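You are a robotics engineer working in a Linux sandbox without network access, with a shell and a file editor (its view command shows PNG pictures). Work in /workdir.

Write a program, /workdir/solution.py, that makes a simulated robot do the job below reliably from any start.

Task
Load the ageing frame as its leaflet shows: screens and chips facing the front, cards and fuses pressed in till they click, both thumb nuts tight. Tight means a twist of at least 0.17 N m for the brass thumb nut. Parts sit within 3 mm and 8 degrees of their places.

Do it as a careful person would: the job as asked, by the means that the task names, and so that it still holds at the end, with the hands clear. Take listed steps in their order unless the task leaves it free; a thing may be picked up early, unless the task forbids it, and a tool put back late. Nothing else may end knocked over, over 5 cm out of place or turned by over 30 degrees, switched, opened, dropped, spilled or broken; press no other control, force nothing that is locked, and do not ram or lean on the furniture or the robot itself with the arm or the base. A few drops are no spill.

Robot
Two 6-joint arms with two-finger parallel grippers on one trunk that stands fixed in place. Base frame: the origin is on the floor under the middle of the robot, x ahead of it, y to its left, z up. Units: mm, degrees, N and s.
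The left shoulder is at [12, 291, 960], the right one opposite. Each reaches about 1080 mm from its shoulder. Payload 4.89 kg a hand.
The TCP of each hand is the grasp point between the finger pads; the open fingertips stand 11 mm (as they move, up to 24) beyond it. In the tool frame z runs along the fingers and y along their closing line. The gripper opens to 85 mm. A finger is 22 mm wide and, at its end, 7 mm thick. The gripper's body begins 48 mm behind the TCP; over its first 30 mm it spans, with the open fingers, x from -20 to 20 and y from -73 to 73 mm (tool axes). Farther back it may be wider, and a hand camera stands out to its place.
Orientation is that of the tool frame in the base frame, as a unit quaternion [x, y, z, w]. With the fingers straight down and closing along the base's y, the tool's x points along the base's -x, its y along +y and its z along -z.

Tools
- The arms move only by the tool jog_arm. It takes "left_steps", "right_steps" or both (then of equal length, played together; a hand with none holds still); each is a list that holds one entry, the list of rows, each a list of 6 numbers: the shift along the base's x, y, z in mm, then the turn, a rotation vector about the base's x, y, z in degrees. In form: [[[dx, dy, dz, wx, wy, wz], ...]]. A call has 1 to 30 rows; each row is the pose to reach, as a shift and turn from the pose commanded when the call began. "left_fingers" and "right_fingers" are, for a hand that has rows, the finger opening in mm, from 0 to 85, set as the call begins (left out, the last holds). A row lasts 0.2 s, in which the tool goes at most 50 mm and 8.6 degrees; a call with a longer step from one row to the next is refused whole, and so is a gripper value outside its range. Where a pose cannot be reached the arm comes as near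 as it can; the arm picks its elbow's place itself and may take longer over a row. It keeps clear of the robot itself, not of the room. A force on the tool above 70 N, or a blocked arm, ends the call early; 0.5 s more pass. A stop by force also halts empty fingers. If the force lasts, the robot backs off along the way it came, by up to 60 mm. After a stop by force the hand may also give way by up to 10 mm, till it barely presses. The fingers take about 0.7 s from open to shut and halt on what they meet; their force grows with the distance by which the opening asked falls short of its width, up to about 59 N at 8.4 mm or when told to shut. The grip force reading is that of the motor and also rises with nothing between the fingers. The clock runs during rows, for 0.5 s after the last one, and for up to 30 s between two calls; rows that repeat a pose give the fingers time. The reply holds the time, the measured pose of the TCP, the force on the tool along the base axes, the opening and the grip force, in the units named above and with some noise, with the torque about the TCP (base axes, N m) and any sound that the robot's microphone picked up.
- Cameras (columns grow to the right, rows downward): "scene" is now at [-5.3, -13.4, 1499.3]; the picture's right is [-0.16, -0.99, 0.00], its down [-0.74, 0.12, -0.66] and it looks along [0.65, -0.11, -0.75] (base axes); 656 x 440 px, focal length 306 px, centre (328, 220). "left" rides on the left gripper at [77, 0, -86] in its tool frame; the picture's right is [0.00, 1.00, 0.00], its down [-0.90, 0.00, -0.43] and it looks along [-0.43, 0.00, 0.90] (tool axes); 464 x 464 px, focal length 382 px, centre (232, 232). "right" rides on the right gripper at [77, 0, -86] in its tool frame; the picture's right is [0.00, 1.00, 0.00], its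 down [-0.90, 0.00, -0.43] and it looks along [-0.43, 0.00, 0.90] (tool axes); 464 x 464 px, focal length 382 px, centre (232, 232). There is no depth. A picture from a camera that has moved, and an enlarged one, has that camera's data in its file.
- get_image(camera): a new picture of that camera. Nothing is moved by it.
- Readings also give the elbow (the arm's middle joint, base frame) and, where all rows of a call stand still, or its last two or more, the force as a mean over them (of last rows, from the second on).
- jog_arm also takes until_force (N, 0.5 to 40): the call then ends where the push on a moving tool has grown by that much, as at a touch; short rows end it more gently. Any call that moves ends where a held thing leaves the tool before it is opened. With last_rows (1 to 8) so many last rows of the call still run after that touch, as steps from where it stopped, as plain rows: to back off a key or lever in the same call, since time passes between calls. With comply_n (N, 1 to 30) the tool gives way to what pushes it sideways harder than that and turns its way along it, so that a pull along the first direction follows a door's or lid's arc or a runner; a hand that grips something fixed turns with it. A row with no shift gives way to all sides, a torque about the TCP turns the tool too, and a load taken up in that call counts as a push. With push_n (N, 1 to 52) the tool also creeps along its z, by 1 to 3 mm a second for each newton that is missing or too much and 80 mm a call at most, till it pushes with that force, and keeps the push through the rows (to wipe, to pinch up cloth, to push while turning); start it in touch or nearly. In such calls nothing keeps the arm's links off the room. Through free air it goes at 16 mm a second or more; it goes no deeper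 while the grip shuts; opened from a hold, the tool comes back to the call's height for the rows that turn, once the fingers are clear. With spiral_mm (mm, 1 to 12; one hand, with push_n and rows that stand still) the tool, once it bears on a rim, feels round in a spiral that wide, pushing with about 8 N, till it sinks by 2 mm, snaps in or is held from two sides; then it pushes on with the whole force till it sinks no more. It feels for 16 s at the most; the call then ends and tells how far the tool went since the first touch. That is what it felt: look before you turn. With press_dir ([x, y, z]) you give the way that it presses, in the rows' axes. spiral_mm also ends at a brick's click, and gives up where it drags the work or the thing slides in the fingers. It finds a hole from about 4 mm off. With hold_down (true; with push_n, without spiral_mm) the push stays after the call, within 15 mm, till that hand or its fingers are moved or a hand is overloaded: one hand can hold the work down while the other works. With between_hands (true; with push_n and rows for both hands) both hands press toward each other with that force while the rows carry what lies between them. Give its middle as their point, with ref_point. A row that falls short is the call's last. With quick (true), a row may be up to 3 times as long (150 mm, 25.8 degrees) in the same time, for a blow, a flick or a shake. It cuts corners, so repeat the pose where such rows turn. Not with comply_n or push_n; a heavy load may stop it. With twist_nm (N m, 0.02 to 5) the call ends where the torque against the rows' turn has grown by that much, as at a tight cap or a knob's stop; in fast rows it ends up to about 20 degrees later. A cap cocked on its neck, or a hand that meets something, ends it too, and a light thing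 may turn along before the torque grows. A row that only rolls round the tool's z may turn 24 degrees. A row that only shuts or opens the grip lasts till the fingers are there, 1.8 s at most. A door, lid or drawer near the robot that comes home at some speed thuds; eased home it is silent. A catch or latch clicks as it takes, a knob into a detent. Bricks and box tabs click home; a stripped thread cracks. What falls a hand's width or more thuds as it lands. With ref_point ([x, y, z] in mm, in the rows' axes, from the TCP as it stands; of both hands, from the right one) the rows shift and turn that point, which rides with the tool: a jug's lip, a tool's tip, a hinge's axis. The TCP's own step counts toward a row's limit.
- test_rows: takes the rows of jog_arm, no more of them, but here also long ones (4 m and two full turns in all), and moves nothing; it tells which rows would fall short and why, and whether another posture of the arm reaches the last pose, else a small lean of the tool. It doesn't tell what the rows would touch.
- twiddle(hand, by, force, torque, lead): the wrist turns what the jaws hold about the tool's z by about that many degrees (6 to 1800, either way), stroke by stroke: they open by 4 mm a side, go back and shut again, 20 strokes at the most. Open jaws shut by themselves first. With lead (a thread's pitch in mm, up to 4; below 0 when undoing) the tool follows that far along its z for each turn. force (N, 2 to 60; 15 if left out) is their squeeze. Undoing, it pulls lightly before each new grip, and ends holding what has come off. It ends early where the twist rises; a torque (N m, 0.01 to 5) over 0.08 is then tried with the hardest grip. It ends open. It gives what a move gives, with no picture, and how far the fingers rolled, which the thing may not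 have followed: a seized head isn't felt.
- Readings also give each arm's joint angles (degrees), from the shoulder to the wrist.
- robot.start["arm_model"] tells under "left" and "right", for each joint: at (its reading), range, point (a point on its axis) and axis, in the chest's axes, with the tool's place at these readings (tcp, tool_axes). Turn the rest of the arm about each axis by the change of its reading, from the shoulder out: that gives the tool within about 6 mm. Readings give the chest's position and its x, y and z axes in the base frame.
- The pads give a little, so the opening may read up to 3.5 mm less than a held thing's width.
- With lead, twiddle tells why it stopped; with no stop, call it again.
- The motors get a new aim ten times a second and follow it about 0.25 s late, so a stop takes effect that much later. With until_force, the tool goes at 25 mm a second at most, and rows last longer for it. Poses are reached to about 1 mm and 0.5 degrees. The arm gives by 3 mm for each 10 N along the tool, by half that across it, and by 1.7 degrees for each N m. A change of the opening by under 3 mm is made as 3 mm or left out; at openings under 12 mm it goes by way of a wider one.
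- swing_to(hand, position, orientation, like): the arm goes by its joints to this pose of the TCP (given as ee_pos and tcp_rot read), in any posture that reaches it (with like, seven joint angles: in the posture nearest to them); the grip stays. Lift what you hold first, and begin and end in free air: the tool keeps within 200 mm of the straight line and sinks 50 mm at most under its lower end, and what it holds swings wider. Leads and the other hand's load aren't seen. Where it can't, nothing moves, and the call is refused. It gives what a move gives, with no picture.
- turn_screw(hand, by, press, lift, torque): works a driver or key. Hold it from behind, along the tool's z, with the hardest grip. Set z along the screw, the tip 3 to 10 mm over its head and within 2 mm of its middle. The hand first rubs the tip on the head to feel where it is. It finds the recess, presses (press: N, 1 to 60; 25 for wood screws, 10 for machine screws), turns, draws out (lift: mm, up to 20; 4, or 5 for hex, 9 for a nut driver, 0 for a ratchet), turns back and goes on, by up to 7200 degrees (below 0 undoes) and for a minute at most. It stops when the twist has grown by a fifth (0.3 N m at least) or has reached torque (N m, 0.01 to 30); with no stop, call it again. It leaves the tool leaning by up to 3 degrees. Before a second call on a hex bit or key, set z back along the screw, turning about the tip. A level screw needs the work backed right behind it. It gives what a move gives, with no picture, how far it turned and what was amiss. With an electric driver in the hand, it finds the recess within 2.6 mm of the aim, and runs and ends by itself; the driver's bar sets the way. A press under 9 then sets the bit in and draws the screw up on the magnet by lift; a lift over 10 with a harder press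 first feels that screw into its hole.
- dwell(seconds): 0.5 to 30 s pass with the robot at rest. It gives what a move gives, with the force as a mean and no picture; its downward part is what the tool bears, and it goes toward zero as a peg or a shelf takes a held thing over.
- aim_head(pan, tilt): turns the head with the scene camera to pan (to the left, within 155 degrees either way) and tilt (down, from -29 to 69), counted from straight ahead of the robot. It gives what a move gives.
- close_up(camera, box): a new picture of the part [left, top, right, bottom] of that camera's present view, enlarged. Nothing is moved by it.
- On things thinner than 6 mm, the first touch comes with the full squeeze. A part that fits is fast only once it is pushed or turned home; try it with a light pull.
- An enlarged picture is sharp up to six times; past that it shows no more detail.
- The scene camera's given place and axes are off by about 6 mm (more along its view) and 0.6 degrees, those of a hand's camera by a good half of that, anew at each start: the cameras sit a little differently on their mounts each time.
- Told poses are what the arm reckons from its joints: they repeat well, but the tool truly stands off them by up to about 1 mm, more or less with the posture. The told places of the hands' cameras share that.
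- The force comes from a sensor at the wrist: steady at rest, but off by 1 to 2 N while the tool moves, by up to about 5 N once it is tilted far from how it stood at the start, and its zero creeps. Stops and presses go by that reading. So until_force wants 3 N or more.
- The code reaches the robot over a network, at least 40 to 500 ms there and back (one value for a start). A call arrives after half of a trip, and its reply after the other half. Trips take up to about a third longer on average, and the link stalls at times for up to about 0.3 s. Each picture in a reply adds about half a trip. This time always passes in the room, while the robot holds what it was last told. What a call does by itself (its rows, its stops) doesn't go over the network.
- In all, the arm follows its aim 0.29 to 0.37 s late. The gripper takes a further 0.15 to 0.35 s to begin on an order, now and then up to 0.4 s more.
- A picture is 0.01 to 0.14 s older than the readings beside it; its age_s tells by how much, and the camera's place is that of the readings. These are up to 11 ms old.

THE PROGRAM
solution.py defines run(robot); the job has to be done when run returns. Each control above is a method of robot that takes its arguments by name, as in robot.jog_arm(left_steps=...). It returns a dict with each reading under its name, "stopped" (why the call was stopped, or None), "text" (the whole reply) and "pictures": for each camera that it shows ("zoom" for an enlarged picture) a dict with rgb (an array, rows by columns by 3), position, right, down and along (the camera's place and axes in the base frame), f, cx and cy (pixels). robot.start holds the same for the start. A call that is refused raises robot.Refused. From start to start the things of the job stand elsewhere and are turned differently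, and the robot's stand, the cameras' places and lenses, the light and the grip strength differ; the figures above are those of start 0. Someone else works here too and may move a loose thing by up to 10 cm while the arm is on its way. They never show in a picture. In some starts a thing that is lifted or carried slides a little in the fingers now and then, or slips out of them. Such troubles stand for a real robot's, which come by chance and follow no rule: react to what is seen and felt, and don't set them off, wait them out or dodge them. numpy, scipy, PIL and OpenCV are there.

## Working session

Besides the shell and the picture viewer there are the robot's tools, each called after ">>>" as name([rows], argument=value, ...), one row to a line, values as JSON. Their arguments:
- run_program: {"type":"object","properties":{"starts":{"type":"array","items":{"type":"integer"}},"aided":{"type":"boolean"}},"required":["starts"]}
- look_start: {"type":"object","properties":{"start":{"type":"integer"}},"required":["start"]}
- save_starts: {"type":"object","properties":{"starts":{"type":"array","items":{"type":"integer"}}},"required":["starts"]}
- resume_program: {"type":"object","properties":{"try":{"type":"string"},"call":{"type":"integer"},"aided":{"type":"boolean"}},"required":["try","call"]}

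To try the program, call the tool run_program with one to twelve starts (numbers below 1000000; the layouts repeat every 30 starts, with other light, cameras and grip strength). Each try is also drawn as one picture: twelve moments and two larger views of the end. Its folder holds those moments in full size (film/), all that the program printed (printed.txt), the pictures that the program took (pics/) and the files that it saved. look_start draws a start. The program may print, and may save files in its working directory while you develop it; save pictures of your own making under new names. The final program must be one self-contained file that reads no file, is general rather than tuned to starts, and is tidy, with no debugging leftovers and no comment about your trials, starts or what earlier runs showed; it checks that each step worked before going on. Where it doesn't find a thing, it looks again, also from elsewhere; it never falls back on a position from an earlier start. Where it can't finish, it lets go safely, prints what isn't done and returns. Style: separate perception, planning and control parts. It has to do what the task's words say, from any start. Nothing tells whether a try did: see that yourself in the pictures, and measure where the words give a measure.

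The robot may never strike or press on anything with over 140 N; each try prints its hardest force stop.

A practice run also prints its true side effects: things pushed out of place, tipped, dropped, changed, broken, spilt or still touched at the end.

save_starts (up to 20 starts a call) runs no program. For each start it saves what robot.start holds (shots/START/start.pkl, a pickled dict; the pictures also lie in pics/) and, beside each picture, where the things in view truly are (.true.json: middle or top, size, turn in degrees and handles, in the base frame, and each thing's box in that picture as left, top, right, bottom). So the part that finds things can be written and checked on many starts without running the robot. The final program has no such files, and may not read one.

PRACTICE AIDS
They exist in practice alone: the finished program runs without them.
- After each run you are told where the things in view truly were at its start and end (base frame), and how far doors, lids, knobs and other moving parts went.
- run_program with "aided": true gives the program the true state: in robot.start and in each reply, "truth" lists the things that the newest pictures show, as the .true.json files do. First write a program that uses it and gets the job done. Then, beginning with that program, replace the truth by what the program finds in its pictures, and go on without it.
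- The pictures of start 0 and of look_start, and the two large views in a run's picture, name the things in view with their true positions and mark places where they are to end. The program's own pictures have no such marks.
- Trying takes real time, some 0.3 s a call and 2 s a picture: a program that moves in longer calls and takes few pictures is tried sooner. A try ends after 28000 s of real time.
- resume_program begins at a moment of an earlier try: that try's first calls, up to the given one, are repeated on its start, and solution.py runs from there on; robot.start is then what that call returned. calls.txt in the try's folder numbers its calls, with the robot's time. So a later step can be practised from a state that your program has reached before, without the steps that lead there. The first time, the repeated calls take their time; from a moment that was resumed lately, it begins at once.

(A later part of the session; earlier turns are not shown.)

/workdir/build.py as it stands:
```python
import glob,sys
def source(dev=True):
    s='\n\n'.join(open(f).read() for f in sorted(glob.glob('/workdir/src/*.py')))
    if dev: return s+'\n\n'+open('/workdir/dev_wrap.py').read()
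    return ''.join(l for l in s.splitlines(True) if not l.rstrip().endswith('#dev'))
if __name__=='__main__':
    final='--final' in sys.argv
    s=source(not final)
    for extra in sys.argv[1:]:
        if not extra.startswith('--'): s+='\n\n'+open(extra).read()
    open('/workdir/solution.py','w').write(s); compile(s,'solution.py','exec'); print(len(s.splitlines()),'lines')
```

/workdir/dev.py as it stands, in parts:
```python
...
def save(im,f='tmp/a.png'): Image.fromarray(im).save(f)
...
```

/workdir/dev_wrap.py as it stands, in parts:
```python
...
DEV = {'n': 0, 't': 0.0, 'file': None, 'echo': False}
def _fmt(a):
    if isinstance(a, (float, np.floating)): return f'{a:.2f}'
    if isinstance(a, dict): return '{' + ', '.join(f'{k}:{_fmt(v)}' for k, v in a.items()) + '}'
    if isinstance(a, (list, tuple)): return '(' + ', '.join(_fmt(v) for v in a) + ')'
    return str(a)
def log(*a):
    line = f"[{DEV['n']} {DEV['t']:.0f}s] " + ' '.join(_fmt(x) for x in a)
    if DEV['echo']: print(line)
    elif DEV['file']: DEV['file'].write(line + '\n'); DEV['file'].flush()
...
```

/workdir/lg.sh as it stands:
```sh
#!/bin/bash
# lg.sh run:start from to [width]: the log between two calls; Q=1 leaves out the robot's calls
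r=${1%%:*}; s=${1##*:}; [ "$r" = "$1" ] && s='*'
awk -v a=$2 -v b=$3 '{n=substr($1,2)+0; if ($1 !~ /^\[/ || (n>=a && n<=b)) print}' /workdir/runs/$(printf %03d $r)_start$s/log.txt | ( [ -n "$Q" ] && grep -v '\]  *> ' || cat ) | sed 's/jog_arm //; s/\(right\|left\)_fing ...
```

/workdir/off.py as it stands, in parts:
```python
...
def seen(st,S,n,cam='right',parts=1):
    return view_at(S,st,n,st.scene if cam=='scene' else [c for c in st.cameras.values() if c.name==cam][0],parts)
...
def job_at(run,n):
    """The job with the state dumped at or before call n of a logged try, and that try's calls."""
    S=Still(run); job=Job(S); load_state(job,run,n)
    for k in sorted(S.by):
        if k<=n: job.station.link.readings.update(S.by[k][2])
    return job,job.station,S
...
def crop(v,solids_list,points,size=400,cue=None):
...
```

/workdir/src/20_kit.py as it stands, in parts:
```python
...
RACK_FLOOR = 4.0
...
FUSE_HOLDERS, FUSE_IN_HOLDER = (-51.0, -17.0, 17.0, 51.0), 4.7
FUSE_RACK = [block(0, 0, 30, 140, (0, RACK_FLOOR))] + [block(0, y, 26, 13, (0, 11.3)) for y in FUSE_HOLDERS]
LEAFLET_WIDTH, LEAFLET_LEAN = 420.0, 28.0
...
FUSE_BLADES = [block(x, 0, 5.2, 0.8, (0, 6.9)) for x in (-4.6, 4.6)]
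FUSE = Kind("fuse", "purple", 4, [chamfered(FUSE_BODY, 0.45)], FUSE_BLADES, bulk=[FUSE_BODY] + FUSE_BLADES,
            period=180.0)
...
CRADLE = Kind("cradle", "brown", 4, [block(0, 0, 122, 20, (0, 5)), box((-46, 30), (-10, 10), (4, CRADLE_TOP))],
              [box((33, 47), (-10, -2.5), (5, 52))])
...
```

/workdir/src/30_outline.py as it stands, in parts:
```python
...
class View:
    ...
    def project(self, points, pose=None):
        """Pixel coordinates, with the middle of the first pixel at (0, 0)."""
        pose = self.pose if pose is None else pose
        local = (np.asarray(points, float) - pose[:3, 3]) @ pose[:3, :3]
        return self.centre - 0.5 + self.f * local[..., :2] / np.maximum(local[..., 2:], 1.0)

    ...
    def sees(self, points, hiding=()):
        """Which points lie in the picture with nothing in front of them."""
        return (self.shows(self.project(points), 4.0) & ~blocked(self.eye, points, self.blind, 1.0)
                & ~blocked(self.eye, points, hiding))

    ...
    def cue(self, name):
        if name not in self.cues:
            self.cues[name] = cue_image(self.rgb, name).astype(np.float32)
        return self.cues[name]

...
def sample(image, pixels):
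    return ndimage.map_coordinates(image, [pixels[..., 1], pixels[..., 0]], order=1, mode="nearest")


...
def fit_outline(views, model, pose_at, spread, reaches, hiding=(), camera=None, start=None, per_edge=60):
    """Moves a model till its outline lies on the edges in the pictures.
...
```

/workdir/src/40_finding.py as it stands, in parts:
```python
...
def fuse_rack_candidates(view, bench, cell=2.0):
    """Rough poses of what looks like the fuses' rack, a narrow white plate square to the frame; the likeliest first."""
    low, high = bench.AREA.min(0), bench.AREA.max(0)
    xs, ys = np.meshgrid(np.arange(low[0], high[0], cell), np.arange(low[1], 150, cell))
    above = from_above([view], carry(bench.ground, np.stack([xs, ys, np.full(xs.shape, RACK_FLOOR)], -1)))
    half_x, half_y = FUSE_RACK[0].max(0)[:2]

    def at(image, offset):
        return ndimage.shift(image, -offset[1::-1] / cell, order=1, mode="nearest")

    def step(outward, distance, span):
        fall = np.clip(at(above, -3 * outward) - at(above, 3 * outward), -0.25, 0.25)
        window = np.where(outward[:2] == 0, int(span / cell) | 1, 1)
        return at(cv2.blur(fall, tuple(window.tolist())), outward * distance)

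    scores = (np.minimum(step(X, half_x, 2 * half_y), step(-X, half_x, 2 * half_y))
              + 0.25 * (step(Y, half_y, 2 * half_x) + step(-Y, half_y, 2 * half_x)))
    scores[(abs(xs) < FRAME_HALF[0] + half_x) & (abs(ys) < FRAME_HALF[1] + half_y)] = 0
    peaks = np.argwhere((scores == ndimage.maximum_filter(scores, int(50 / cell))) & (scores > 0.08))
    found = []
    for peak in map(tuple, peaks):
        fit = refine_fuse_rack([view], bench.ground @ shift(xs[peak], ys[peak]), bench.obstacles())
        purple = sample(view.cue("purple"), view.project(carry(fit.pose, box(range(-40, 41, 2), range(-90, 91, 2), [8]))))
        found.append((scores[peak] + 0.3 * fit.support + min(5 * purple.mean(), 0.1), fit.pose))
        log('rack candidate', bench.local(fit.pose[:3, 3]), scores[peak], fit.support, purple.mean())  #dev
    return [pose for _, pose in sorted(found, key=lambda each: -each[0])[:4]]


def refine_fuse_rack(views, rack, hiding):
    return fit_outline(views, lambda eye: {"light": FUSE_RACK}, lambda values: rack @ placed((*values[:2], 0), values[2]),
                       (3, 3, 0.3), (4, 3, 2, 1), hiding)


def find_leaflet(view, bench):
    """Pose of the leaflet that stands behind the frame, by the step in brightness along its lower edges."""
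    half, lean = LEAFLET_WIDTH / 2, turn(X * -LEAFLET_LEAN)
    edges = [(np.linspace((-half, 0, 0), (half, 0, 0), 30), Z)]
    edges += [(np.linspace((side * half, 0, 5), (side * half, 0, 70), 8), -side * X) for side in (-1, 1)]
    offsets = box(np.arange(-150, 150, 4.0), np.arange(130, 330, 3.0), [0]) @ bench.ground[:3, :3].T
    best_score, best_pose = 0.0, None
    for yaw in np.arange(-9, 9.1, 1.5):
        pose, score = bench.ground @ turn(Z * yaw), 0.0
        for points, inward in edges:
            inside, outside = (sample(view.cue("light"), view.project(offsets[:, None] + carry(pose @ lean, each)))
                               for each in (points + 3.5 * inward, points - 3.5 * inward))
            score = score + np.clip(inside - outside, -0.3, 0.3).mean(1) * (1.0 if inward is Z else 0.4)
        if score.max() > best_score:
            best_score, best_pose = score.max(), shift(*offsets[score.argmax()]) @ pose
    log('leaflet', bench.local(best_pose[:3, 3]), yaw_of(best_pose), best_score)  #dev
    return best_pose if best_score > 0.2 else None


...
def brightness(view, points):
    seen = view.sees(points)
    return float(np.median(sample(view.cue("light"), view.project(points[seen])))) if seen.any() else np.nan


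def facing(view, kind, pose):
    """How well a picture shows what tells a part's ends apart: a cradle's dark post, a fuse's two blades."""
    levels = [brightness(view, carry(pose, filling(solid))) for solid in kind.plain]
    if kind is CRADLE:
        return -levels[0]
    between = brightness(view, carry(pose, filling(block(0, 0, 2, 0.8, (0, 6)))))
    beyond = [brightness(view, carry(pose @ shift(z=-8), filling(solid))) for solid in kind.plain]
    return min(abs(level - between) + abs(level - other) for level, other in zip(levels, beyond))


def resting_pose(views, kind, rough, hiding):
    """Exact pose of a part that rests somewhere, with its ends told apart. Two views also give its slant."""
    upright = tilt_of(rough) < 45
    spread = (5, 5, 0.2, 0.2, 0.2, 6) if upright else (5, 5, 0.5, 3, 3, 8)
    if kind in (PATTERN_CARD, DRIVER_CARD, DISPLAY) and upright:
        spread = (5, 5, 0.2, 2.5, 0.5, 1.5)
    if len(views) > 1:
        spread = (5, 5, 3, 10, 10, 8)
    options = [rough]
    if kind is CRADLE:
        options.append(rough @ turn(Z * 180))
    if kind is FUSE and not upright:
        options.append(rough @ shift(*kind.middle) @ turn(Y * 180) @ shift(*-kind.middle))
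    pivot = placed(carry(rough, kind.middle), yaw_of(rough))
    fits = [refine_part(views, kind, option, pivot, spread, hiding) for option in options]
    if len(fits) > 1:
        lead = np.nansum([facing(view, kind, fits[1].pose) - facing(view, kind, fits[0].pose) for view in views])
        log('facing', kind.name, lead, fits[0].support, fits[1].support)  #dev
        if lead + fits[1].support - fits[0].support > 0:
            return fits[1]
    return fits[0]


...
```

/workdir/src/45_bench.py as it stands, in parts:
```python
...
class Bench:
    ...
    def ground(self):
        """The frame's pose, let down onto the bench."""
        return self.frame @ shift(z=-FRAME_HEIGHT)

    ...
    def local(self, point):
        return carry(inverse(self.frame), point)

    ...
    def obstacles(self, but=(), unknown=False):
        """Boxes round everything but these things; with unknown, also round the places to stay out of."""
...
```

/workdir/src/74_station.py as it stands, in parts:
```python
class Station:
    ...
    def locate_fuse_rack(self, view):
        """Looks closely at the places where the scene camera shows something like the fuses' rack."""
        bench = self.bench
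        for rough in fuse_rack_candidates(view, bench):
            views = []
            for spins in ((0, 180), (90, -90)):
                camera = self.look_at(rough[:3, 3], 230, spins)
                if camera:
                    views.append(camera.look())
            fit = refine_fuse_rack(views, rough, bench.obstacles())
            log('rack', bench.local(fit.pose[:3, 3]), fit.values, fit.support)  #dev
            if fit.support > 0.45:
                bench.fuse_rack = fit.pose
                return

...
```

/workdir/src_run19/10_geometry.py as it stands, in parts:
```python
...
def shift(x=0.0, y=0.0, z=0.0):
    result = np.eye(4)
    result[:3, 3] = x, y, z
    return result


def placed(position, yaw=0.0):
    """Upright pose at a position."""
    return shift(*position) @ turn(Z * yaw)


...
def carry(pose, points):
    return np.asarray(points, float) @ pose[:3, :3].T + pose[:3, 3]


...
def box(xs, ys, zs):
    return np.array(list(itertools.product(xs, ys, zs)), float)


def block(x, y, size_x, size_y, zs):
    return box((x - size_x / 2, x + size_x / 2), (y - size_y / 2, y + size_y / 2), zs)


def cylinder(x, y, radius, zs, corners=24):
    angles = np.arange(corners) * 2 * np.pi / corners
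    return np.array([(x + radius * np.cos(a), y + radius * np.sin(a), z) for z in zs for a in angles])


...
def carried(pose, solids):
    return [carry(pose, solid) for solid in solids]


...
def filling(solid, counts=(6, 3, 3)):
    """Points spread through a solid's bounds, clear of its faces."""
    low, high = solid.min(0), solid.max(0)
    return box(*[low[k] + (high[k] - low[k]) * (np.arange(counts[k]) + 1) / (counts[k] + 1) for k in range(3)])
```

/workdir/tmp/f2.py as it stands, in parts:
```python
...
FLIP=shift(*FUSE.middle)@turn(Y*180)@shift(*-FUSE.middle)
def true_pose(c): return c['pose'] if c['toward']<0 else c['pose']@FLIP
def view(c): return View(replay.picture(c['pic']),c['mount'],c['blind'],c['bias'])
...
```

View /workdir/tmp/a.png

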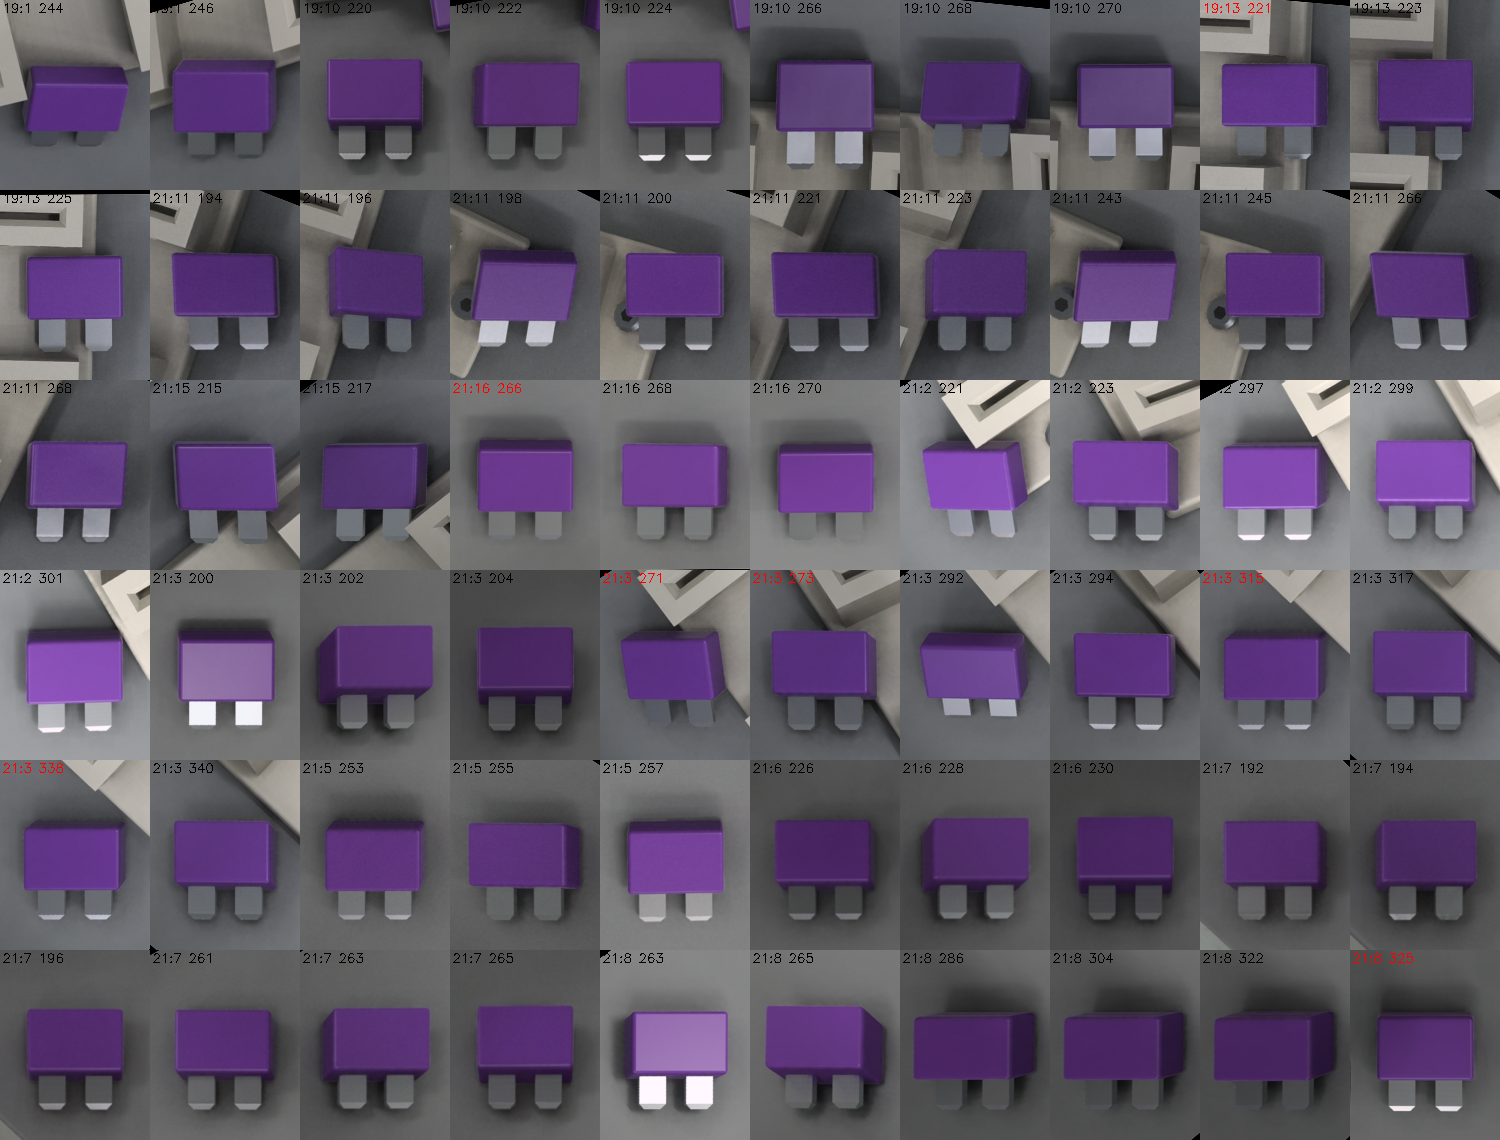

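```bash
cd /workdir && cat > tmp/f3.py <<'E'
__name__='x'
exec(open('tmp/f2.py').read())
def blades(view, pose):
    xs = np.arange(-10, 10.1, 0.25)
    points = carry(pose, box(xs, [0], (1.5, 2.5, 3.5, 4.5)))
    if view.sees(points).mean() < 0.8: return np.nan
    levels = sample(view.cue("light"), view.project(points)).reshape(len(xs), -1)
    steps = np.abs(np.median(levels[4:] - levels[:-4], axis=1))
    steps = np.log(ndimage.maximum_filter1d(steps, 3) + 0.02)
    return max(np.interp(np.array((-7.4, -2.2, 2.2, 7.4)) + aside, xs[2:-2], steps).mean() for aside in np.arange(-1.5, 1.6, 0.25))
L=[]
prof=[]
for c in cases:
    v=view(c); p=true_pose(c)
    a,b=blades(v,p),blades(v,p@FLIP)
    L.append((a-b,c['run'],c['n'],round(a,2),round(b,2),round(facing(v,FUSE,p)-facing(v,FUSE,p@FLIP),2)))
    xs=np.arange(-10,10.1,.25); lv=sample(v.cue('light'),v.project(carry(p,box(xs,[0],(2,3,4))))).reshape(len(xs),-1).mean(1); g=np.abs(np.gradient(lv)); 
    if c['truth']['tilt']==90: prof.append(g/g.max())
L.sort(key=lambda x:np.nan_to_num(x[0]))
for l in L[:14]: print(_fmt(l))
print(np.nanmedian([l[0] for l in L]))
P=np.mean(prof,0); print([(x,round(p,2)) for x,p in zip(xs,P) if p>0.3])
E
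python3 tmp/f3.py | sed 's/np.float[0-9]*//g'
```

```text
(-0.10, 19:1, 244, -2.98, -2.88, 0.16)
(0.23, 21:3, 271, -1.78, -2.01, -0.37)
(0.67, 21:2, 221, -1.70, -2.37, 0.46)
(0.73, 21:11, 194, -0.86, -1.59, 0.42)
(0.80, 19:13, 221, -1.06, -1.86, -0.00)
(1.04, 19:10, 268, -1.97, -3.01, -0.27)
(1.23, 21:3, 224, -2.05, -3.28, 0.03)
(1.25, 21:8, 367, -1.35, -2.60, 0.02)
(1.34, 21:8, 304, -1.33, -2.67, 0.02)
(1.35, 21:8, 345, -1.36, -2.72, -0.02)
(1.36, 19:13, 245, -1.91, -3.27, 0.09)
(1.41, 21:2, 223, -0.58, -1.99, 0.37)
(1.42, 19:10, 289, -1.99, -3.41, 0.11)
(1.45, 21:11, 334, -0.89, -2.34, -0.10)
1.7615984030067922
[((-7.5), (0.43)), ((-7.25), (0.31)), ((-2.25), (0.51)), ((-2.0), (0.75)), ((-1.75), (0.44)), ((1.75), (0.64)), ((2.0), (0.63)), ((7.0), (0.32)), ((7.25), (0.6)), ((7.5), (0.45))]
```

```bash
cd /workdir && sed -i 's/(-7.4, -2.2, 2.2, 7.4)/(-7.2, -2.0, 2.0, 7.2)/; s/np.arange(-1.5, 1.6, 0.25)/np.arange(-2, 2.1, 0.25)/' tmp/f3.py && python3 tmp/f3.py | sed 's/np.float[0-9]*//g' | head -9; Q=1 ./lg.sh 21:2 27 32 170 | grep -i rack; for s in 3 5 6 7 8 11 12 14 15 16 17; do grep -h '\] rack \[' runs/021_start$s/log.txt | cut -c1-100; done
```

```text
(0.07, 19:1, 244, -2.86, -2.93, 0.16)
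(0.41, 21:3, 271, -1.61, -2.02, -0.37)
(0.59, 21:11, 194, -0.95, -1.54, 0.42)
(0.69, 19:13, 221, -1.06, -1.75, -0.00)
(0.97, 21:2, 221, -1.40, -2.37, 0.46)
(1.14, 19:10, 268, -1.85, -2.99, -0.27)
(1.24, 21:8, 367, -1.36, -2.60, 0.02)
(1.29, 21:3, 224, -2.05, -3.34, 0.03)
(1.29, 21:8, 286, -1.40, -2.69, 0.06)
[27 56s] rack candidate [ 216.69 -233.71 -28. ] 0.09 0.05 0.02
[27 56s] rack candidate [-214. -176. -28.] 0.08 0 0
[27 56s] rack candidate [ 216.63 -173.53 -28. ] 0.09 0.04 0.03
[27 56s] rack candidate [-215.46 -139.39 -28. ] 0.15 0.21 0
[27 56s] rack candidate [ 198.24 -139.21 -28. ] 0.14 0.12 0.05
[27 56s] rack candidate [-170. -94. -28.] 0.09 0 0
[27 56s] rack candidate [-213.11 -87.15 -28. ] 0.16 0.73 0
[27 56s] rack candidate [198.32 -88.27 -28. ] 0.17 0.30 0.07
[27 56s] rack candidate [-264.76 -87.24 -28. ] 0.15 0.63 0
[27 56s] rack candidate [-213.1 -54.43 -28. ] 0.19 0.26 0
[27 56s] rack candidate [198.42 -24.12 -28. ] 0.13 0.15 0.05
[27 56s] rack candidate [-212. -14. -28.] 0.11 0 0
[27 56s] rack candidate [-264.81 7.79 -28. ] 0.11 0.25 0
[27 56s] rack candidate [198.03 10.62 -28. ] 0.13 0.16 0.03
[27 56s] rack candidate [-172. 22. -28.] 0.15 0 0
[27 56s] rack candidate [-329.35 36.49 -28. ] 0.09 0.41 0
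[27 56s] rack candidate [195.75 40.88 -28. ] 0.08 0 0.02
[27 56s] rack candidate [-172. 58. -28.] 0.12 0 0
[27 56s] rack candidate [-230. 60. -28.] 0.09 0 0
[27 56s] rack candidate [197.2 72.01 -28. ] 0.11 0 0
[27 56s] rack candidate [-220. 104. -28.] 0.10 0 0
[27 56s] rack candidate [-168. 124. -28.] 0.09 0 0
[27 56s] rack candidate [-220. 146. -28.] 0.10 0 0
[31 71s] rack [-212.68 -87.56 -28. ] [ 0.43 -0.41 0.08] 0.70
[31 68s] rack [200.19 -87.23 -28.  ] [-0.3   0.77  0.03] 0.60
[31 67s] rack [200.03 -87.67 -28.  ] [ 1.78  0.42 -0.03] 0.64
[31 70s] rack [199.7  -88.05 -28.  ] [ 1.5  -0.48 -0.06] 0.62
[31 69s] rack [200.05 -87.34 -28.  ] [ 1.66 -0.08 -0.05] 0.64
[31 77s] rack [200.12 -87.57 -28.  ] [ 0.69 -0.16  0.02] 0.48
[31 79s] rack [199.56 -88.93 -28.  ] [-0.02 -0.78  0.  ] 0.58
[31 77s] rack [200.54 -87.29 -28.  ] [-2.31 -0.41  0.05] 0.60
[31 70s] rack [199.76 -87.35 -28.  ] [-2.99  0.05  0.07] 0.60
[31 70s] rack [200.14 -87.53 -28.  ] [-2.4  -0.27  0.07] 0.61
[31 69s] rack [200.03 -87.57 -28.  ] [ 1.61  0.08 -0.04] 0.65
[31 68s] rack [200.13 -87.59 -28.  ] [-3.02 -0.28  0.04] 0.65
```

```bash
cd /workdir && cat > tmp/r1.py <<'E'
exec(open('off.py').read())
from PIL import Image
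ims=[]
for run in ('21:11','21:8','21:3'):
    job,st,S=job_at(run,31)
    b=st.bench
    for n in (29,31):
        v=seen(st,S,n)
        sol=carried(b.fuse_rack,FUSE_RACK)
        ims.append(crop(v,[(sol,(255,0,0))] if n==29 else [],np.concatenate(sol)*0.8+0.2*b.fuse_rack[:3,3],620))
Image.fromarray(np.vstack([np.hstack(ims[0::2]),np.hstack(ims[1::2])])).save('tmp/a.png')
E
python3 tmp/r1.py
```

```text
Traceback (most recent call last):
  File "/workdir/tmp/r1.py", line 9, in <module>
    sol=carried(b.fuse_rack,FUSE_RACK)
  File "<string>", line 108, in carried
  File "<string>", line 53, in carry
TypeError: 'NoneType' object is not subscriptable
```

View /workdir/tmp/a.png

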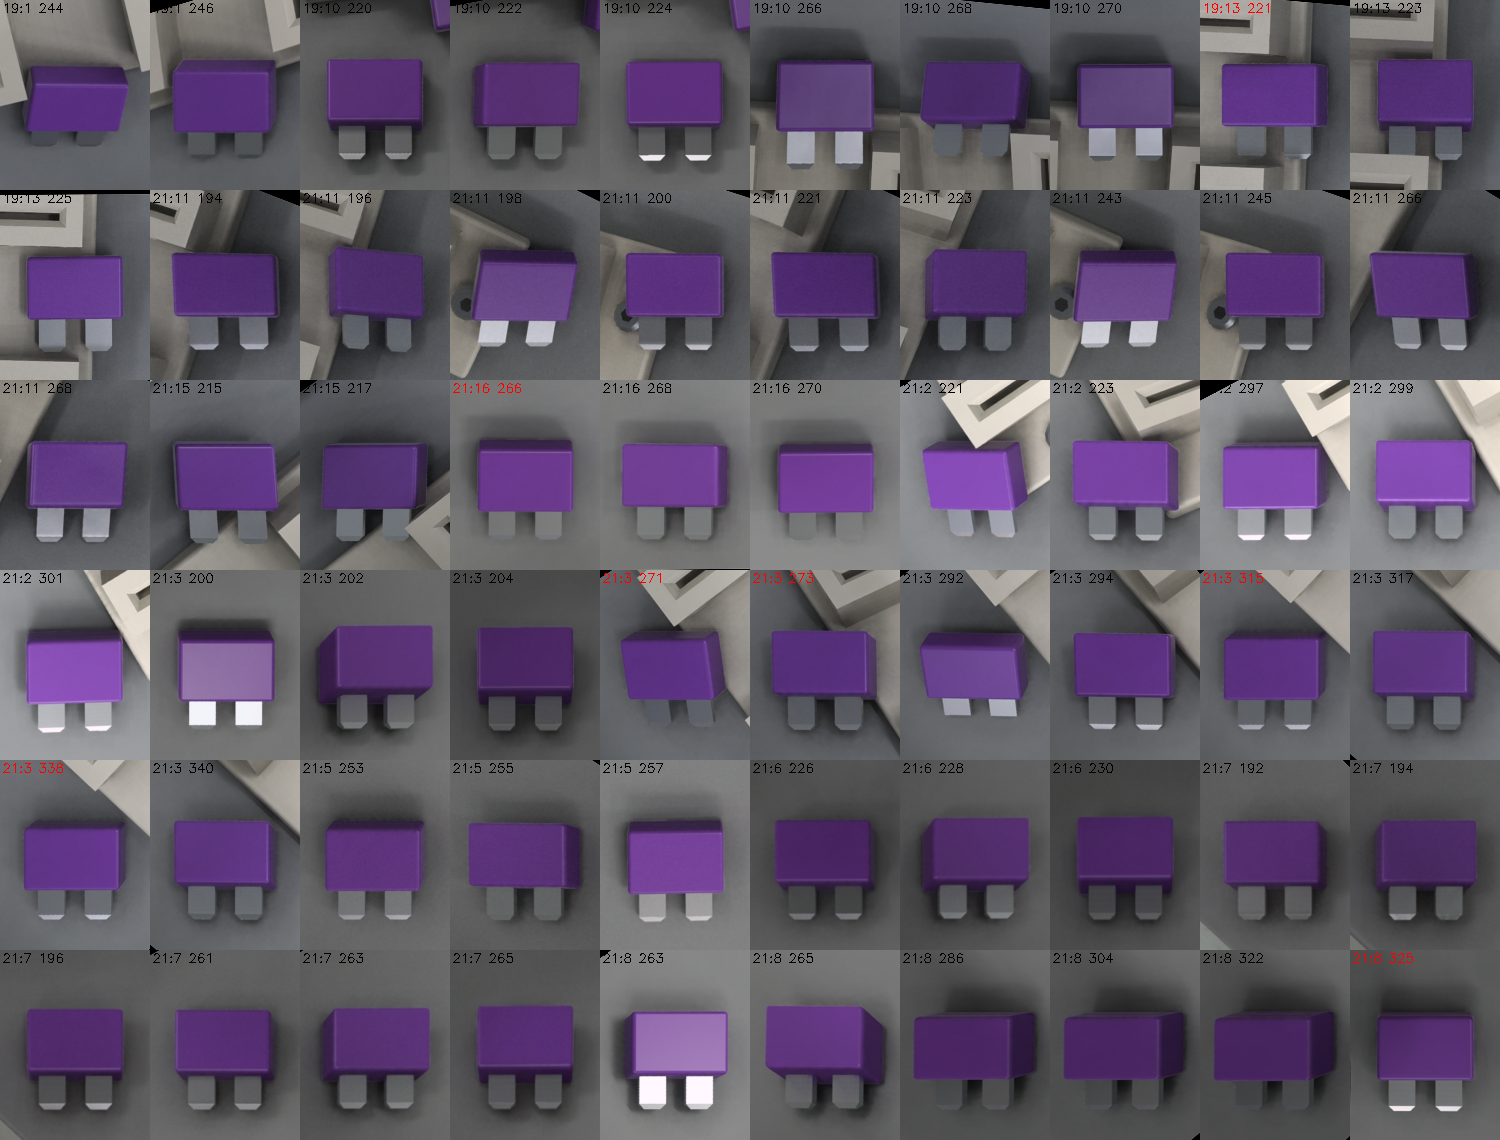

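```bash
cd /workdir && cat > tmp/r1.py <<'E'
exec(open('off.py').read())
from PIL import Image
import re
def rack_call(run):
    r,s=run.split(':')
    return int([re.match(r'\[(\d+)',l)[1] for l in open(f'runs/{int(r):03d}_start{s}/log.txt') if '] rack [' in l][-1])
if __name__=='__main__':
  ims=[]
  for run in ('21:11','21:8','21:3'):
    job,st,S=job_at(run,60)
    b=st.bench; k=rack_call(run)
    for n in [n for n in range(k-4,k+1) if S.by[n][0]=='get_image'][-2:]:
        v=seen(st,S,n)
        sol=carried(b.fuse_rack,FUSE_RACK)
        ims.append(crop(v,[(sol,(255,0,0))] if n!=k else [],np.concatenate(sol)*0.8+0.2*b.fuse_rack[:3,3],620))
  Image.fromarray(np.vstack([np.hstack(ims[0::2]),np.hstack(ims[1::2])])).save('tmp/a.png')
E
python3 tmp/r1.py
```

```text
(no output)
```

View /workdir/tmp/a.png

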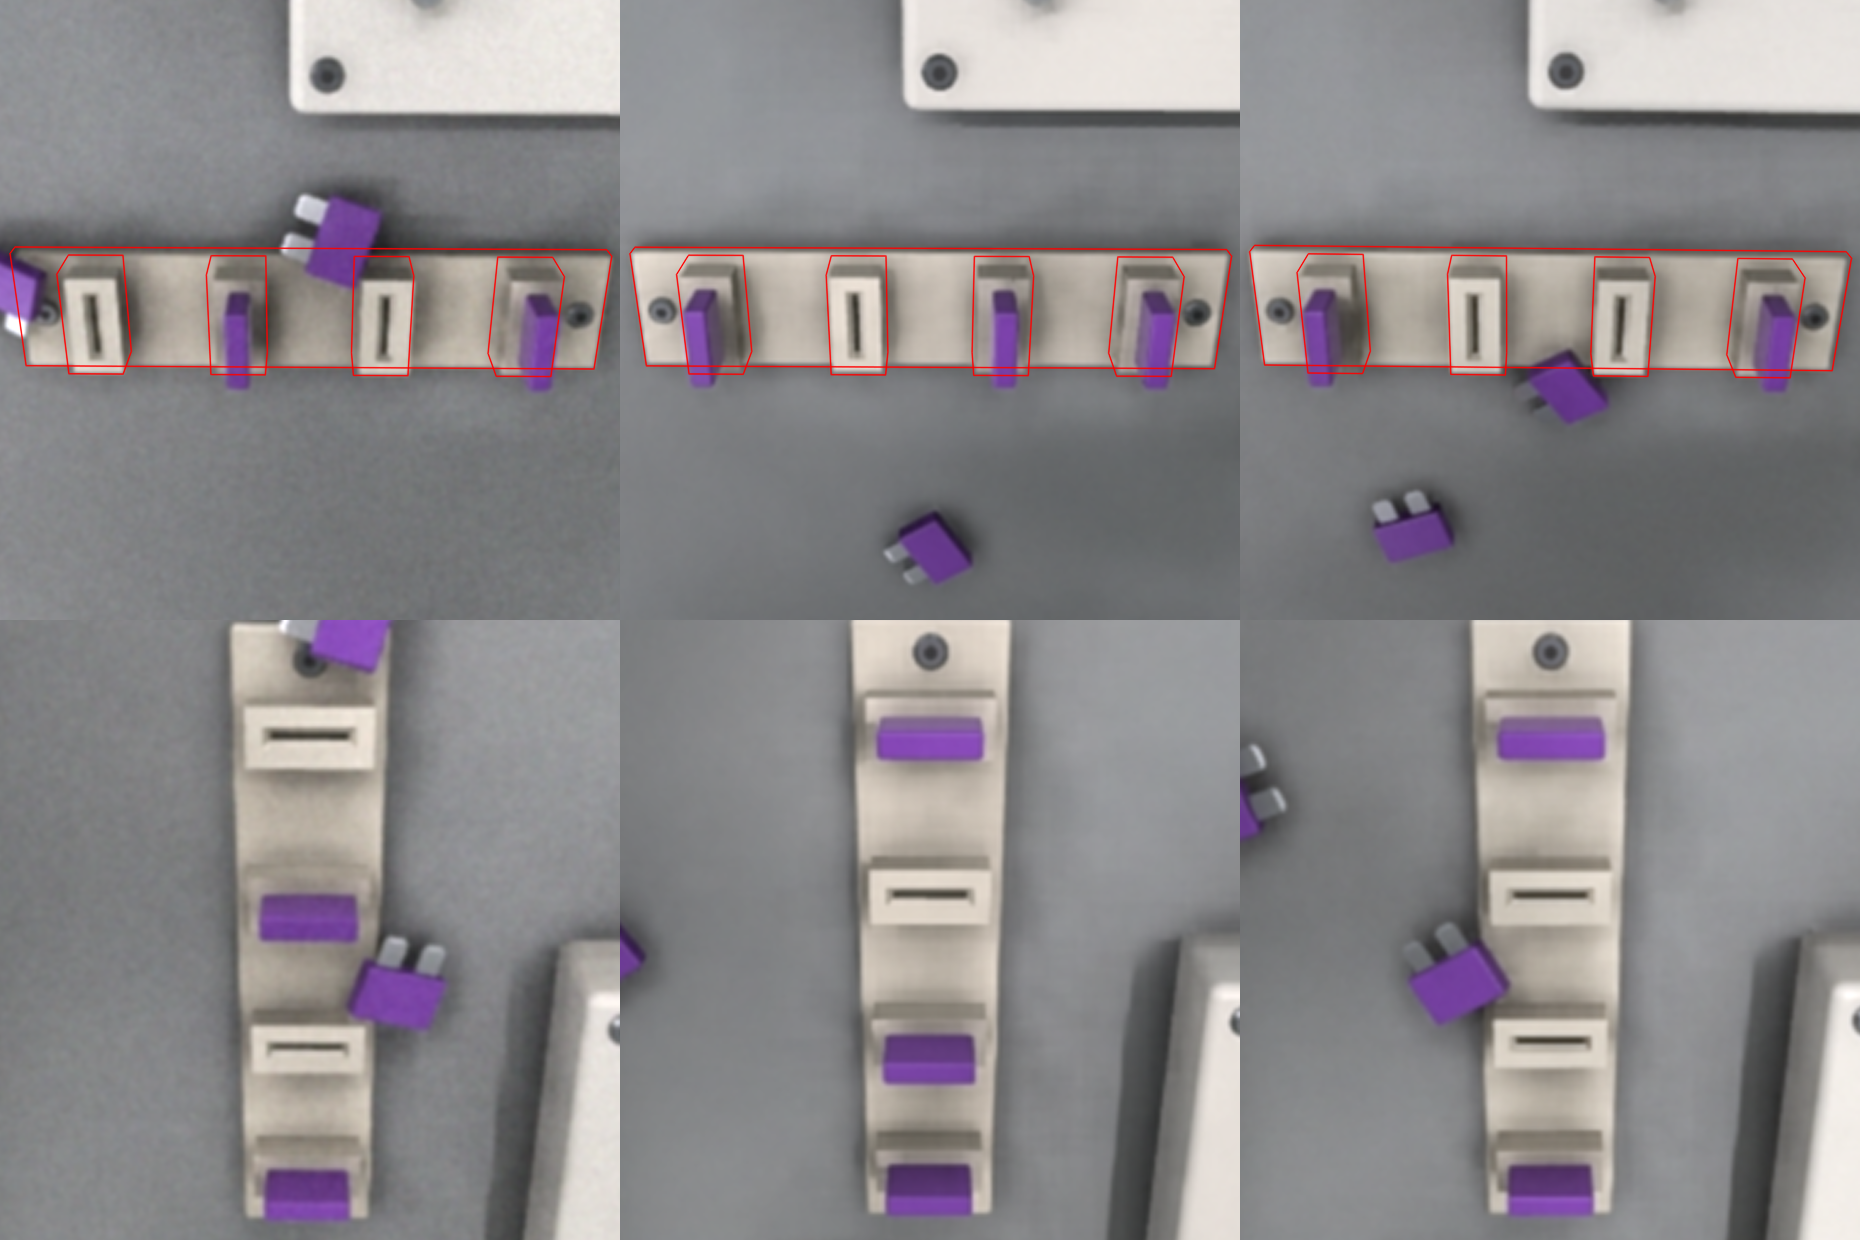

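```bash
cd /workdir && cat > tmp/r2.py <<'E'
__name__='x'
exec(open('tmp/r1.py').read())
DEV['echo']=False
import itertools,sys
def holder_signs(views, rack):
    def sign(view, y):
        pose = rack @ shift(0, y, FUSE_IN_HOLDER)
        purple = sample(view.cue("purple"), view.project(carry(pose, FUSE.spots))).mean()
        slot, *rims = (brightness(view, carry(rack, box(range(-5, 6), [y + dy], [10.5]))) for dy in (0, -4, 4))
        return purple, min(rims) - slot
    return np.array([[sign(view, y) for view in views] for y in FUSE_HOLDERS])
def model(rack,views,W,L,SY,SR):
    s=holder_signs(views,rack)
    standing=[y for y,x in zip(FUSE_HOLDERS,s) if np.nanmin(x[:,0])>0.6]
    return {"light":[block(0,0,W,L,(3.5,4))],"dark":[cylinder(0,y,SR,(4,5),10) for y in (-SY,SY)],
            "purple":[carry(shift(0,y,FUSE_IN_HOLDER),FUSE.coloured[0]) for y in standing]}
D=[]
for run in ['21:%d'%s for s in (3,5,6,7,8,11,12,14,15,16,17,2)]+['19:21','19:10','19:13','19:1']:
    job,st,S=job_at(run,60)
    b=st.bench; k=rack_call(run)
    views=[seen(st,S,n) for n in [n for n in range(k-5,k+1) if S.by[n][0]=='get_image'][-2:]]
    rack=b.fuse_rack; b.fuse_rack=None
    hid=b.obstacles([t for t in b.things if t.kind is FUSE])
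    out=[]
    for off in ((0,0),(2.5,-2)):
        r=rack@shift(*off)
        m=model(r,views,29.4,139.4,64,3.6)
        fit=fit_outline(views,lambda eye:m,lambda v:r@placed((*v[:2],0),v[2]),(3,3,0.3),(4,3,2,1),hid+carried(r,FUSE_RACK[1:]),per_edge=20)
        out.append((b.local(fit.pose[:3,3])[:2],fit.support))
    sup=[]
    for cue in m:
        f=fit_outline(views,lambda eye:{cue:m[cue]},lambda v:fit.pose@placed((*v[:2],0),v[2]),(.3,.3,0.01),(1,),hid+carried(fit.pose,FUSE_RACK[1:]),per_edge=20) if m[cue] else None
        sup.append(f.support if f else 0)
    s=holder_signs(views,fit.pose)
    print(run,_fmt(out),_fmt(sup),np.nanmax(s,1).T.round(1).tolist())
E
python3 tmp/r2.py
```

```text
21:3 (([200.1  -87.72], 0.92), ([200.11 -87.72], 0.91)) (0.90, 0.81, 0.98) [[1.0, 0.0, 0.0, 1.0], [0.0, 1.0, 1.0, 0.1]]
21:5 (([200.06 -88.03], 0.92), ([200.08 -88.03], 0.91)) (0.94, 0.77, 0.97) [[1.0, 0.0, 1.0, 1.0], [-0.1, 0.8, 0.1, 0.0]]
21:6 (([199.71 -88.22], 0.83), ([199.74 -88.22], 0.84)) (0.88, 0.77, 0.92) [[0.0, 1.0, 1.0, 1.0], [0.8, 0.1, 0.1, 0.0]]
21:7 (([200.   -87.66], 0.89), ([200.04 -87.67], 0.90)) (0.89, 0.76, 0.98) [[0.0, 0.0, 1.0, 1.0], [0.9, 0.7, 0.0, 0.0]]
21:8 (([199.93 -87.89], 0.94), ([199.95 -87.9 ], 0.93)) (0.92, 0.83, 0.97) [[1.0, 0.0, 1.0, 1.0], [0.0, 1.1, 0.1, 0.1]]
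21:11 (([199.64 -88.06], 0.81), ([199.59 -88.58], 0.68)) (0.74, 0.57, 0) [[0.0, 1.0, 0.0, 1.0], [0.8, 0.2, 0.9, -0.0]]
21:12 (([200.51 -87.71], 0.91), ([200.52 -87.71], 0.91)) (0.88, 0.80, 0.95) [[1.0, 1.0, 1.0, 1.0], [0.0, 0.2, 0.1, 0.1]]
21:14 (([199.73 -87.85], 0.92), ([199.73 -87.85], 0.92)) (0.92, 0.73, 0.96) [[1.0, 1.0, 1.0, 1.0], [0.0, 0.2, 0.1, 0.1]]
21:15 (([200.14 -87.95], 0.93), ([200.16 -87.95], 0.92)) (0.91, 0.83, 0.95) [[1.0, 1.0, 0.0, 1.0], [0.0, 0.2, 0.9, 0.1]]
21:16 (([199.94 -87.98], 0.94), ([199.97 -87.98], 0.93)) (0.91, 0.83, 0.99) [[1.0, 0.0, 1.0, 1.0], [0.0, 0.8, 0.1, 0.1]]
21:17 (([200.05 -88.  ], 0.89), ([200.06 -88.01], 0.89)) (0.88, 0.86, 0.93) [[1.0, 1.0, 1.0, 1.0], [0.0, 0.2, 0.2, 0.1]]Traceback (most recent call last):
  File "/workdir/tmp/r2.py", line 26, in <module>
    r=rack@shift(*off)
      ~~~~^~~~~~~~~~~~
ValueError: matmul: Input operand 0 does not have enough dimensions (has 0, gufunc core with signature (n?,k),(k,m?)->(n?,m?) requires 1)
```

```bash
cd /workdir && cp -r src src_run21 && python3 - <<'E'
import re
def sub(f,a,b,n=1):
    s=open(f).read(); assert s.count(a)>=1,(f,a); open(f,'w').write(s.replace(a,b) if n==0 else s.replace(a,b,n))
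sub('src/20_kit.py','''for y in FUSE_HOLDERS]
LEAFLET_WIDTH''','''for y in FUSE_HOLDERS]
FUSE_RACK_TOP = block(0, 0, 29.4, 139.4, (RACK_FLOOR - 0.5, RACK_FLOOR))
FUSE_RACK_SCREWS = [cylinder(0, y, 3.6, (RACK_FLOOR, RACK_FLOOR + 1), 10) for y in (-64, 64)]
LEAFLET_WIDTH''')
f='src/40_finding.py'
s=open(f).read()
a=s.index("    found = []\n    for peak in map(tuple, peaks):"); b=s.index("def find_leaflet")
s=s[:a]+'''    found = []
    for peak in map(tuple, peaks):
        fit, holders = refine_fuse_rack([view], bench.ground @ shift(xs[peak], ys[peak]), bench.obstacles())
        found.append((scores[peak] + 0.3 * fit.support + 0.1 * holders, fit.pose))
        log('rack candidate', bench.local(fit.pose[:3, 3]), scores[peak], fit.support, holders)  #dev
    return [pose for _, pose in sorted(found, key=lambda each: -each[0])[:5]]


def refine_fuse_rack(views, rack, hiding):
    """Fits the fuses' rack. Also counts the holders that show a standing fuse or an empty slot."""
    def standing(view, y):
        spots = carry(rack @ shift(0, y, FUSE_IN_HOLDER), FUSE.spots)
        return sample(view.cue(FUSE.cue), view.project(spots)).mean() > 0.6

    def empty(view, y):
        slot, *rims = (brightness(view, carry(rack, box(range(-5, 6), [y + aside], [11]))) for aside in (0, -4, 4))
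        return min(rims) - slot > 0.25

    model = {"light": [FUSE_RACK_TOP], "dark": FUSE_RACK_SCREWS}
    for reaches in ((4, 3, 2), (2, 1)):
        fit = fit_outline(views, lambda eye: model, lambda values: rack @ placed((*values[:2], 0), values[2]),
                          (3, 3, 0.3), reaches, hiding + carried(rack, FUSE_RACK[1:]), per_edge=20)
        rack = fit.pose
        model[FUSE.cue] = [FUSE.coloured[0] + (0, y, FUSE_IN_HOLDER) for y in FUSE_HOLDERS
                           if all(standing(view, y) for view in views)]
    return fit, sum(any(standing(view, y) or empty(view, y) for view in views) for y in FUSE_HOLDERS)


'''+s[b:]
a=s.index("def facing("); b=s.index("def resting_pose")
s=s[:a]+'''def facing(view, kind, pose):
    """How well a picture shows what tells a part's ends apart: a cradle's dark post, the sides of a fuse's blades."""
    if kind is CRADLE:
        return -brightness(view, carry(pose, filling(kind.plain[0])))
    across, sides = np.arange(-10, 10.1, 0.25), np.unique(np.array(FUSE_BLADES)[..., 0])
    points = carry(pose, box(across, [0], (1.5, 2.5, 3.5, 4.5)))
    if view.sees(points).mean() < 0.8:
        return np.nan
    levels = sample(view.cue("light"), view.project(points)).reshape(len(across), -1)
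    steps = np.log(ndimage.maximum_filter1d(np.abs(np.median(levels[4:] - levels[:-4], axis=1)), 3) + 0.02)
    return max(np.interp(sides + aside, across[2:-2], steps).mean() for aside in np.arange(-2, 2.1, 0.25))


'''+s[b:]
open(f,'w').write(s)
sub('src/74_station.py','''            fit = refine_fuse_rack(views, rough, bench.obstacles())
            log('rack', bench.local(fit.pose[:3, 3]), fit.values, fit.support)  #dev
            if fit.support > 0.45:''','''            fit, holders = refine_fuse_rack(views, rough, bench.obstacles())
            log('rack', bench.local(fit.pose[:3, 3]), fit.values, fit.support, holders)  #dev
            if fit.support > 0.5 and holders == len(FUSE_HOLDERS):''')
E
cat > tmp/r3.py <<'E'
__name__='x'
exec(open('tmp/r1.py').read())
DEV['echo']=False
for run in ['21:%d'%s for s in (3,5,6,7,8,11,12,14,15,16,17,2)]+['19:21','19:10','19:13','19:1']:
    k=rack_call(run); job,st,S=job_at(run,k+3)
    b=st.bench; 
    if b.fuse_rack is None: job,st,S=job_at(run,k+60); b=st.bench
    true=b.fuse_rack; b.fuse_rack=None; b.things=[t for t in b.things if t.kind is not FUSE]
    z=[n for n in range(k) if S.by[n][0]=='close_up' and S.by[n][1]['camera']=='scene'][1:5]
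    v=seen(st,S,z[-1],'scene',4)
    rec=[]
    _log=log
    log=lambda *a: rec.append(a[1:]) if a[0]=='rack candidate' else None
    c=fuse_rack_candidates(v,b); log=_log
    rec.sort(key=lambda r:-(r[1]+.3*r[2]+.1*r[3]))
    views=[seen(st,S,n) for n in [n for n in range(k-5,k+1) if S.by[n][0]=='get_image'][-2:]]
    fit,h=refine_fuse_rack(views,c[0] if run!='21:2' else b.ground@shift(-212.7,-87.5),b.obstacles())
    print(run,[_fmt((r[0][:2].round(),)+r[1:]) for r in rec[:2]],b.local(fit.pose[:3,3])[:2],round(fit.support,2),h)
E
python3 tmp/r3.py
```

```text
21:3 ['([200. -88.], 0.20, 0.89, 4)', '([-268.  -89.], 0.13, 0.56, 2)'] [200.1  -87.72] 0.92 4
21:5 ['([198. -88.], 0.21, 0.83, 4)', '([-213.  -89.], 0.16, 0.53, 4)'] [200.06 -88.04] 0.92 4
21:6 ['([198. -88.], 0.21, 0.89, 4)', '([-267.  -88.], 0.13, 0.56, 2)'] [199.71 -88.22] 0.83 4
21:7 ['([199. -88.], 0.22, 0.89, 4)', '([-267.  -89.], 0.14, 0.56, 2)'] [200.   -87.66] 0.89 4
21:8 ['([200. -88.], 0.20, 0.90, 4)', '([200. -54.], 0.14, 0.61, 3)'] [199.93 -87.89] 0.93 4
21:11 ['([200. -88.], 0.17, 0.76, 4)', '([-266.  -87.], 0.14, 0.51, 4)'] [199.64 -88.06] 0.82 4
21:12 ['([199. -88.], 0.20, 0.87, 4)', '([-267.  -88.], 0.14, 0.55, 4)'] [200.5  -87.71] 0.91 4
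21:14 ['([199. -88.], 0.20, 0.88, 4)', '([199. -57.], 0.12, 0.35, 2)'] [199.73 -87.85] 0.92 4
21:15 ['([199. -88.], 0.21, 0.83, 4)', '([-267.  -88.], 0.13, 0.55, 2)'] [200.15 -87.94] 0.92 4
21:16 ['([199. -89.], 0.20, 0.89, 4)', '([199. -54.], 0.15, 0.56, 3)'] [199.94 -87.98] 0.94 4
21:17 ['([199. -88.], 0.21, 0.90, 4)', '([-213.  -89.], 0.11, 0.45, 2)'] [200.06 -88.01] 0.9 4
21:2 ['([199. -88.], 0.17, 0.79, 4)', '([-267.  -88.], 0.15, 0.55, 2)'] [-212.36  -88.06] 0.57 3
19:21 ['([199. -88.], 0.18, 0.87, 4)', '([-267.  -88.], 0.14, 0.59, 1)'] [198.89 -88.15] 0.0 0
19:10 ['([199. -88.], 0.21, 0.83, 4)', '([199. -54.], 0.13, 0.57, 3)'] [200.38 -87.77] 0.91 4
19:13 ['([199. -88.], 0.20, 0.84, 4)', '([-266.  -88.], 0.15, 0.55, 2)'] [199.9  -87.91] 0.89 4
19:1 ['([200. -88.], 0.18, 0.75, 4)', '([-268.  -89.], 0.13, 0.55, 1)'] [200.12 -87.73] 0.89 4
```

```bash
cd /workdir && ./lg.sh 19:21 26 40 150 | grep -v 'found\|facing\|candidate'; cat runs/019_start21/calls.txt | sed -n 26,36p | cut -c1-150
```

```text
[27 52s] leaflet [-66. 220. -28.] -49.46 0.52
[28 63s] > r 17 {f:85} [561.9 -45.3 861.7] F [ 0.5 -0.2 0. ] M [ 0.04 0.07 -0.02] w 85.20 g 0.10 
[30 67s] > r 17 {f:85} [562.6 -75.4 861.6] F [0.1 0.2 0. ] M [-0.03 0.02 -0.02] w 85.20 g 0 
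[31 67s] rack [-213.2 -87.65 -28. ] [-0.04 -1.15 0.09] 0.72
[31 67s] search (fuse) [ -20. -110. -28.]
[32 72s] > r 17 {f:85} [ 637.3 -152.7 997. ] F [ 0.4 0.2 -0.9] M [-0.03 0.05 -0.02] w 85.20 g 0 
[36 72s] search (fuse) [-20. 110. -28.]
[37 76s] > r 11 {f:85} [792.4 3.2 996.8] F [ 0. 0.1 -0.1] M [-0.03 -0.01 -0.02] w 85.20 g 0.10 
26 52.6 s close_up
27 52.7 s close_up
28 63.0 s jog_arm
29 63.1 s get_image
30 67.2 s jog_arm
31 67.3 s get_image
32 71.7 s jog_arm
33 71.8 s close_up
34 71.9 s close_up
35 72.0 s close_up
36 72.1 s close_up
```

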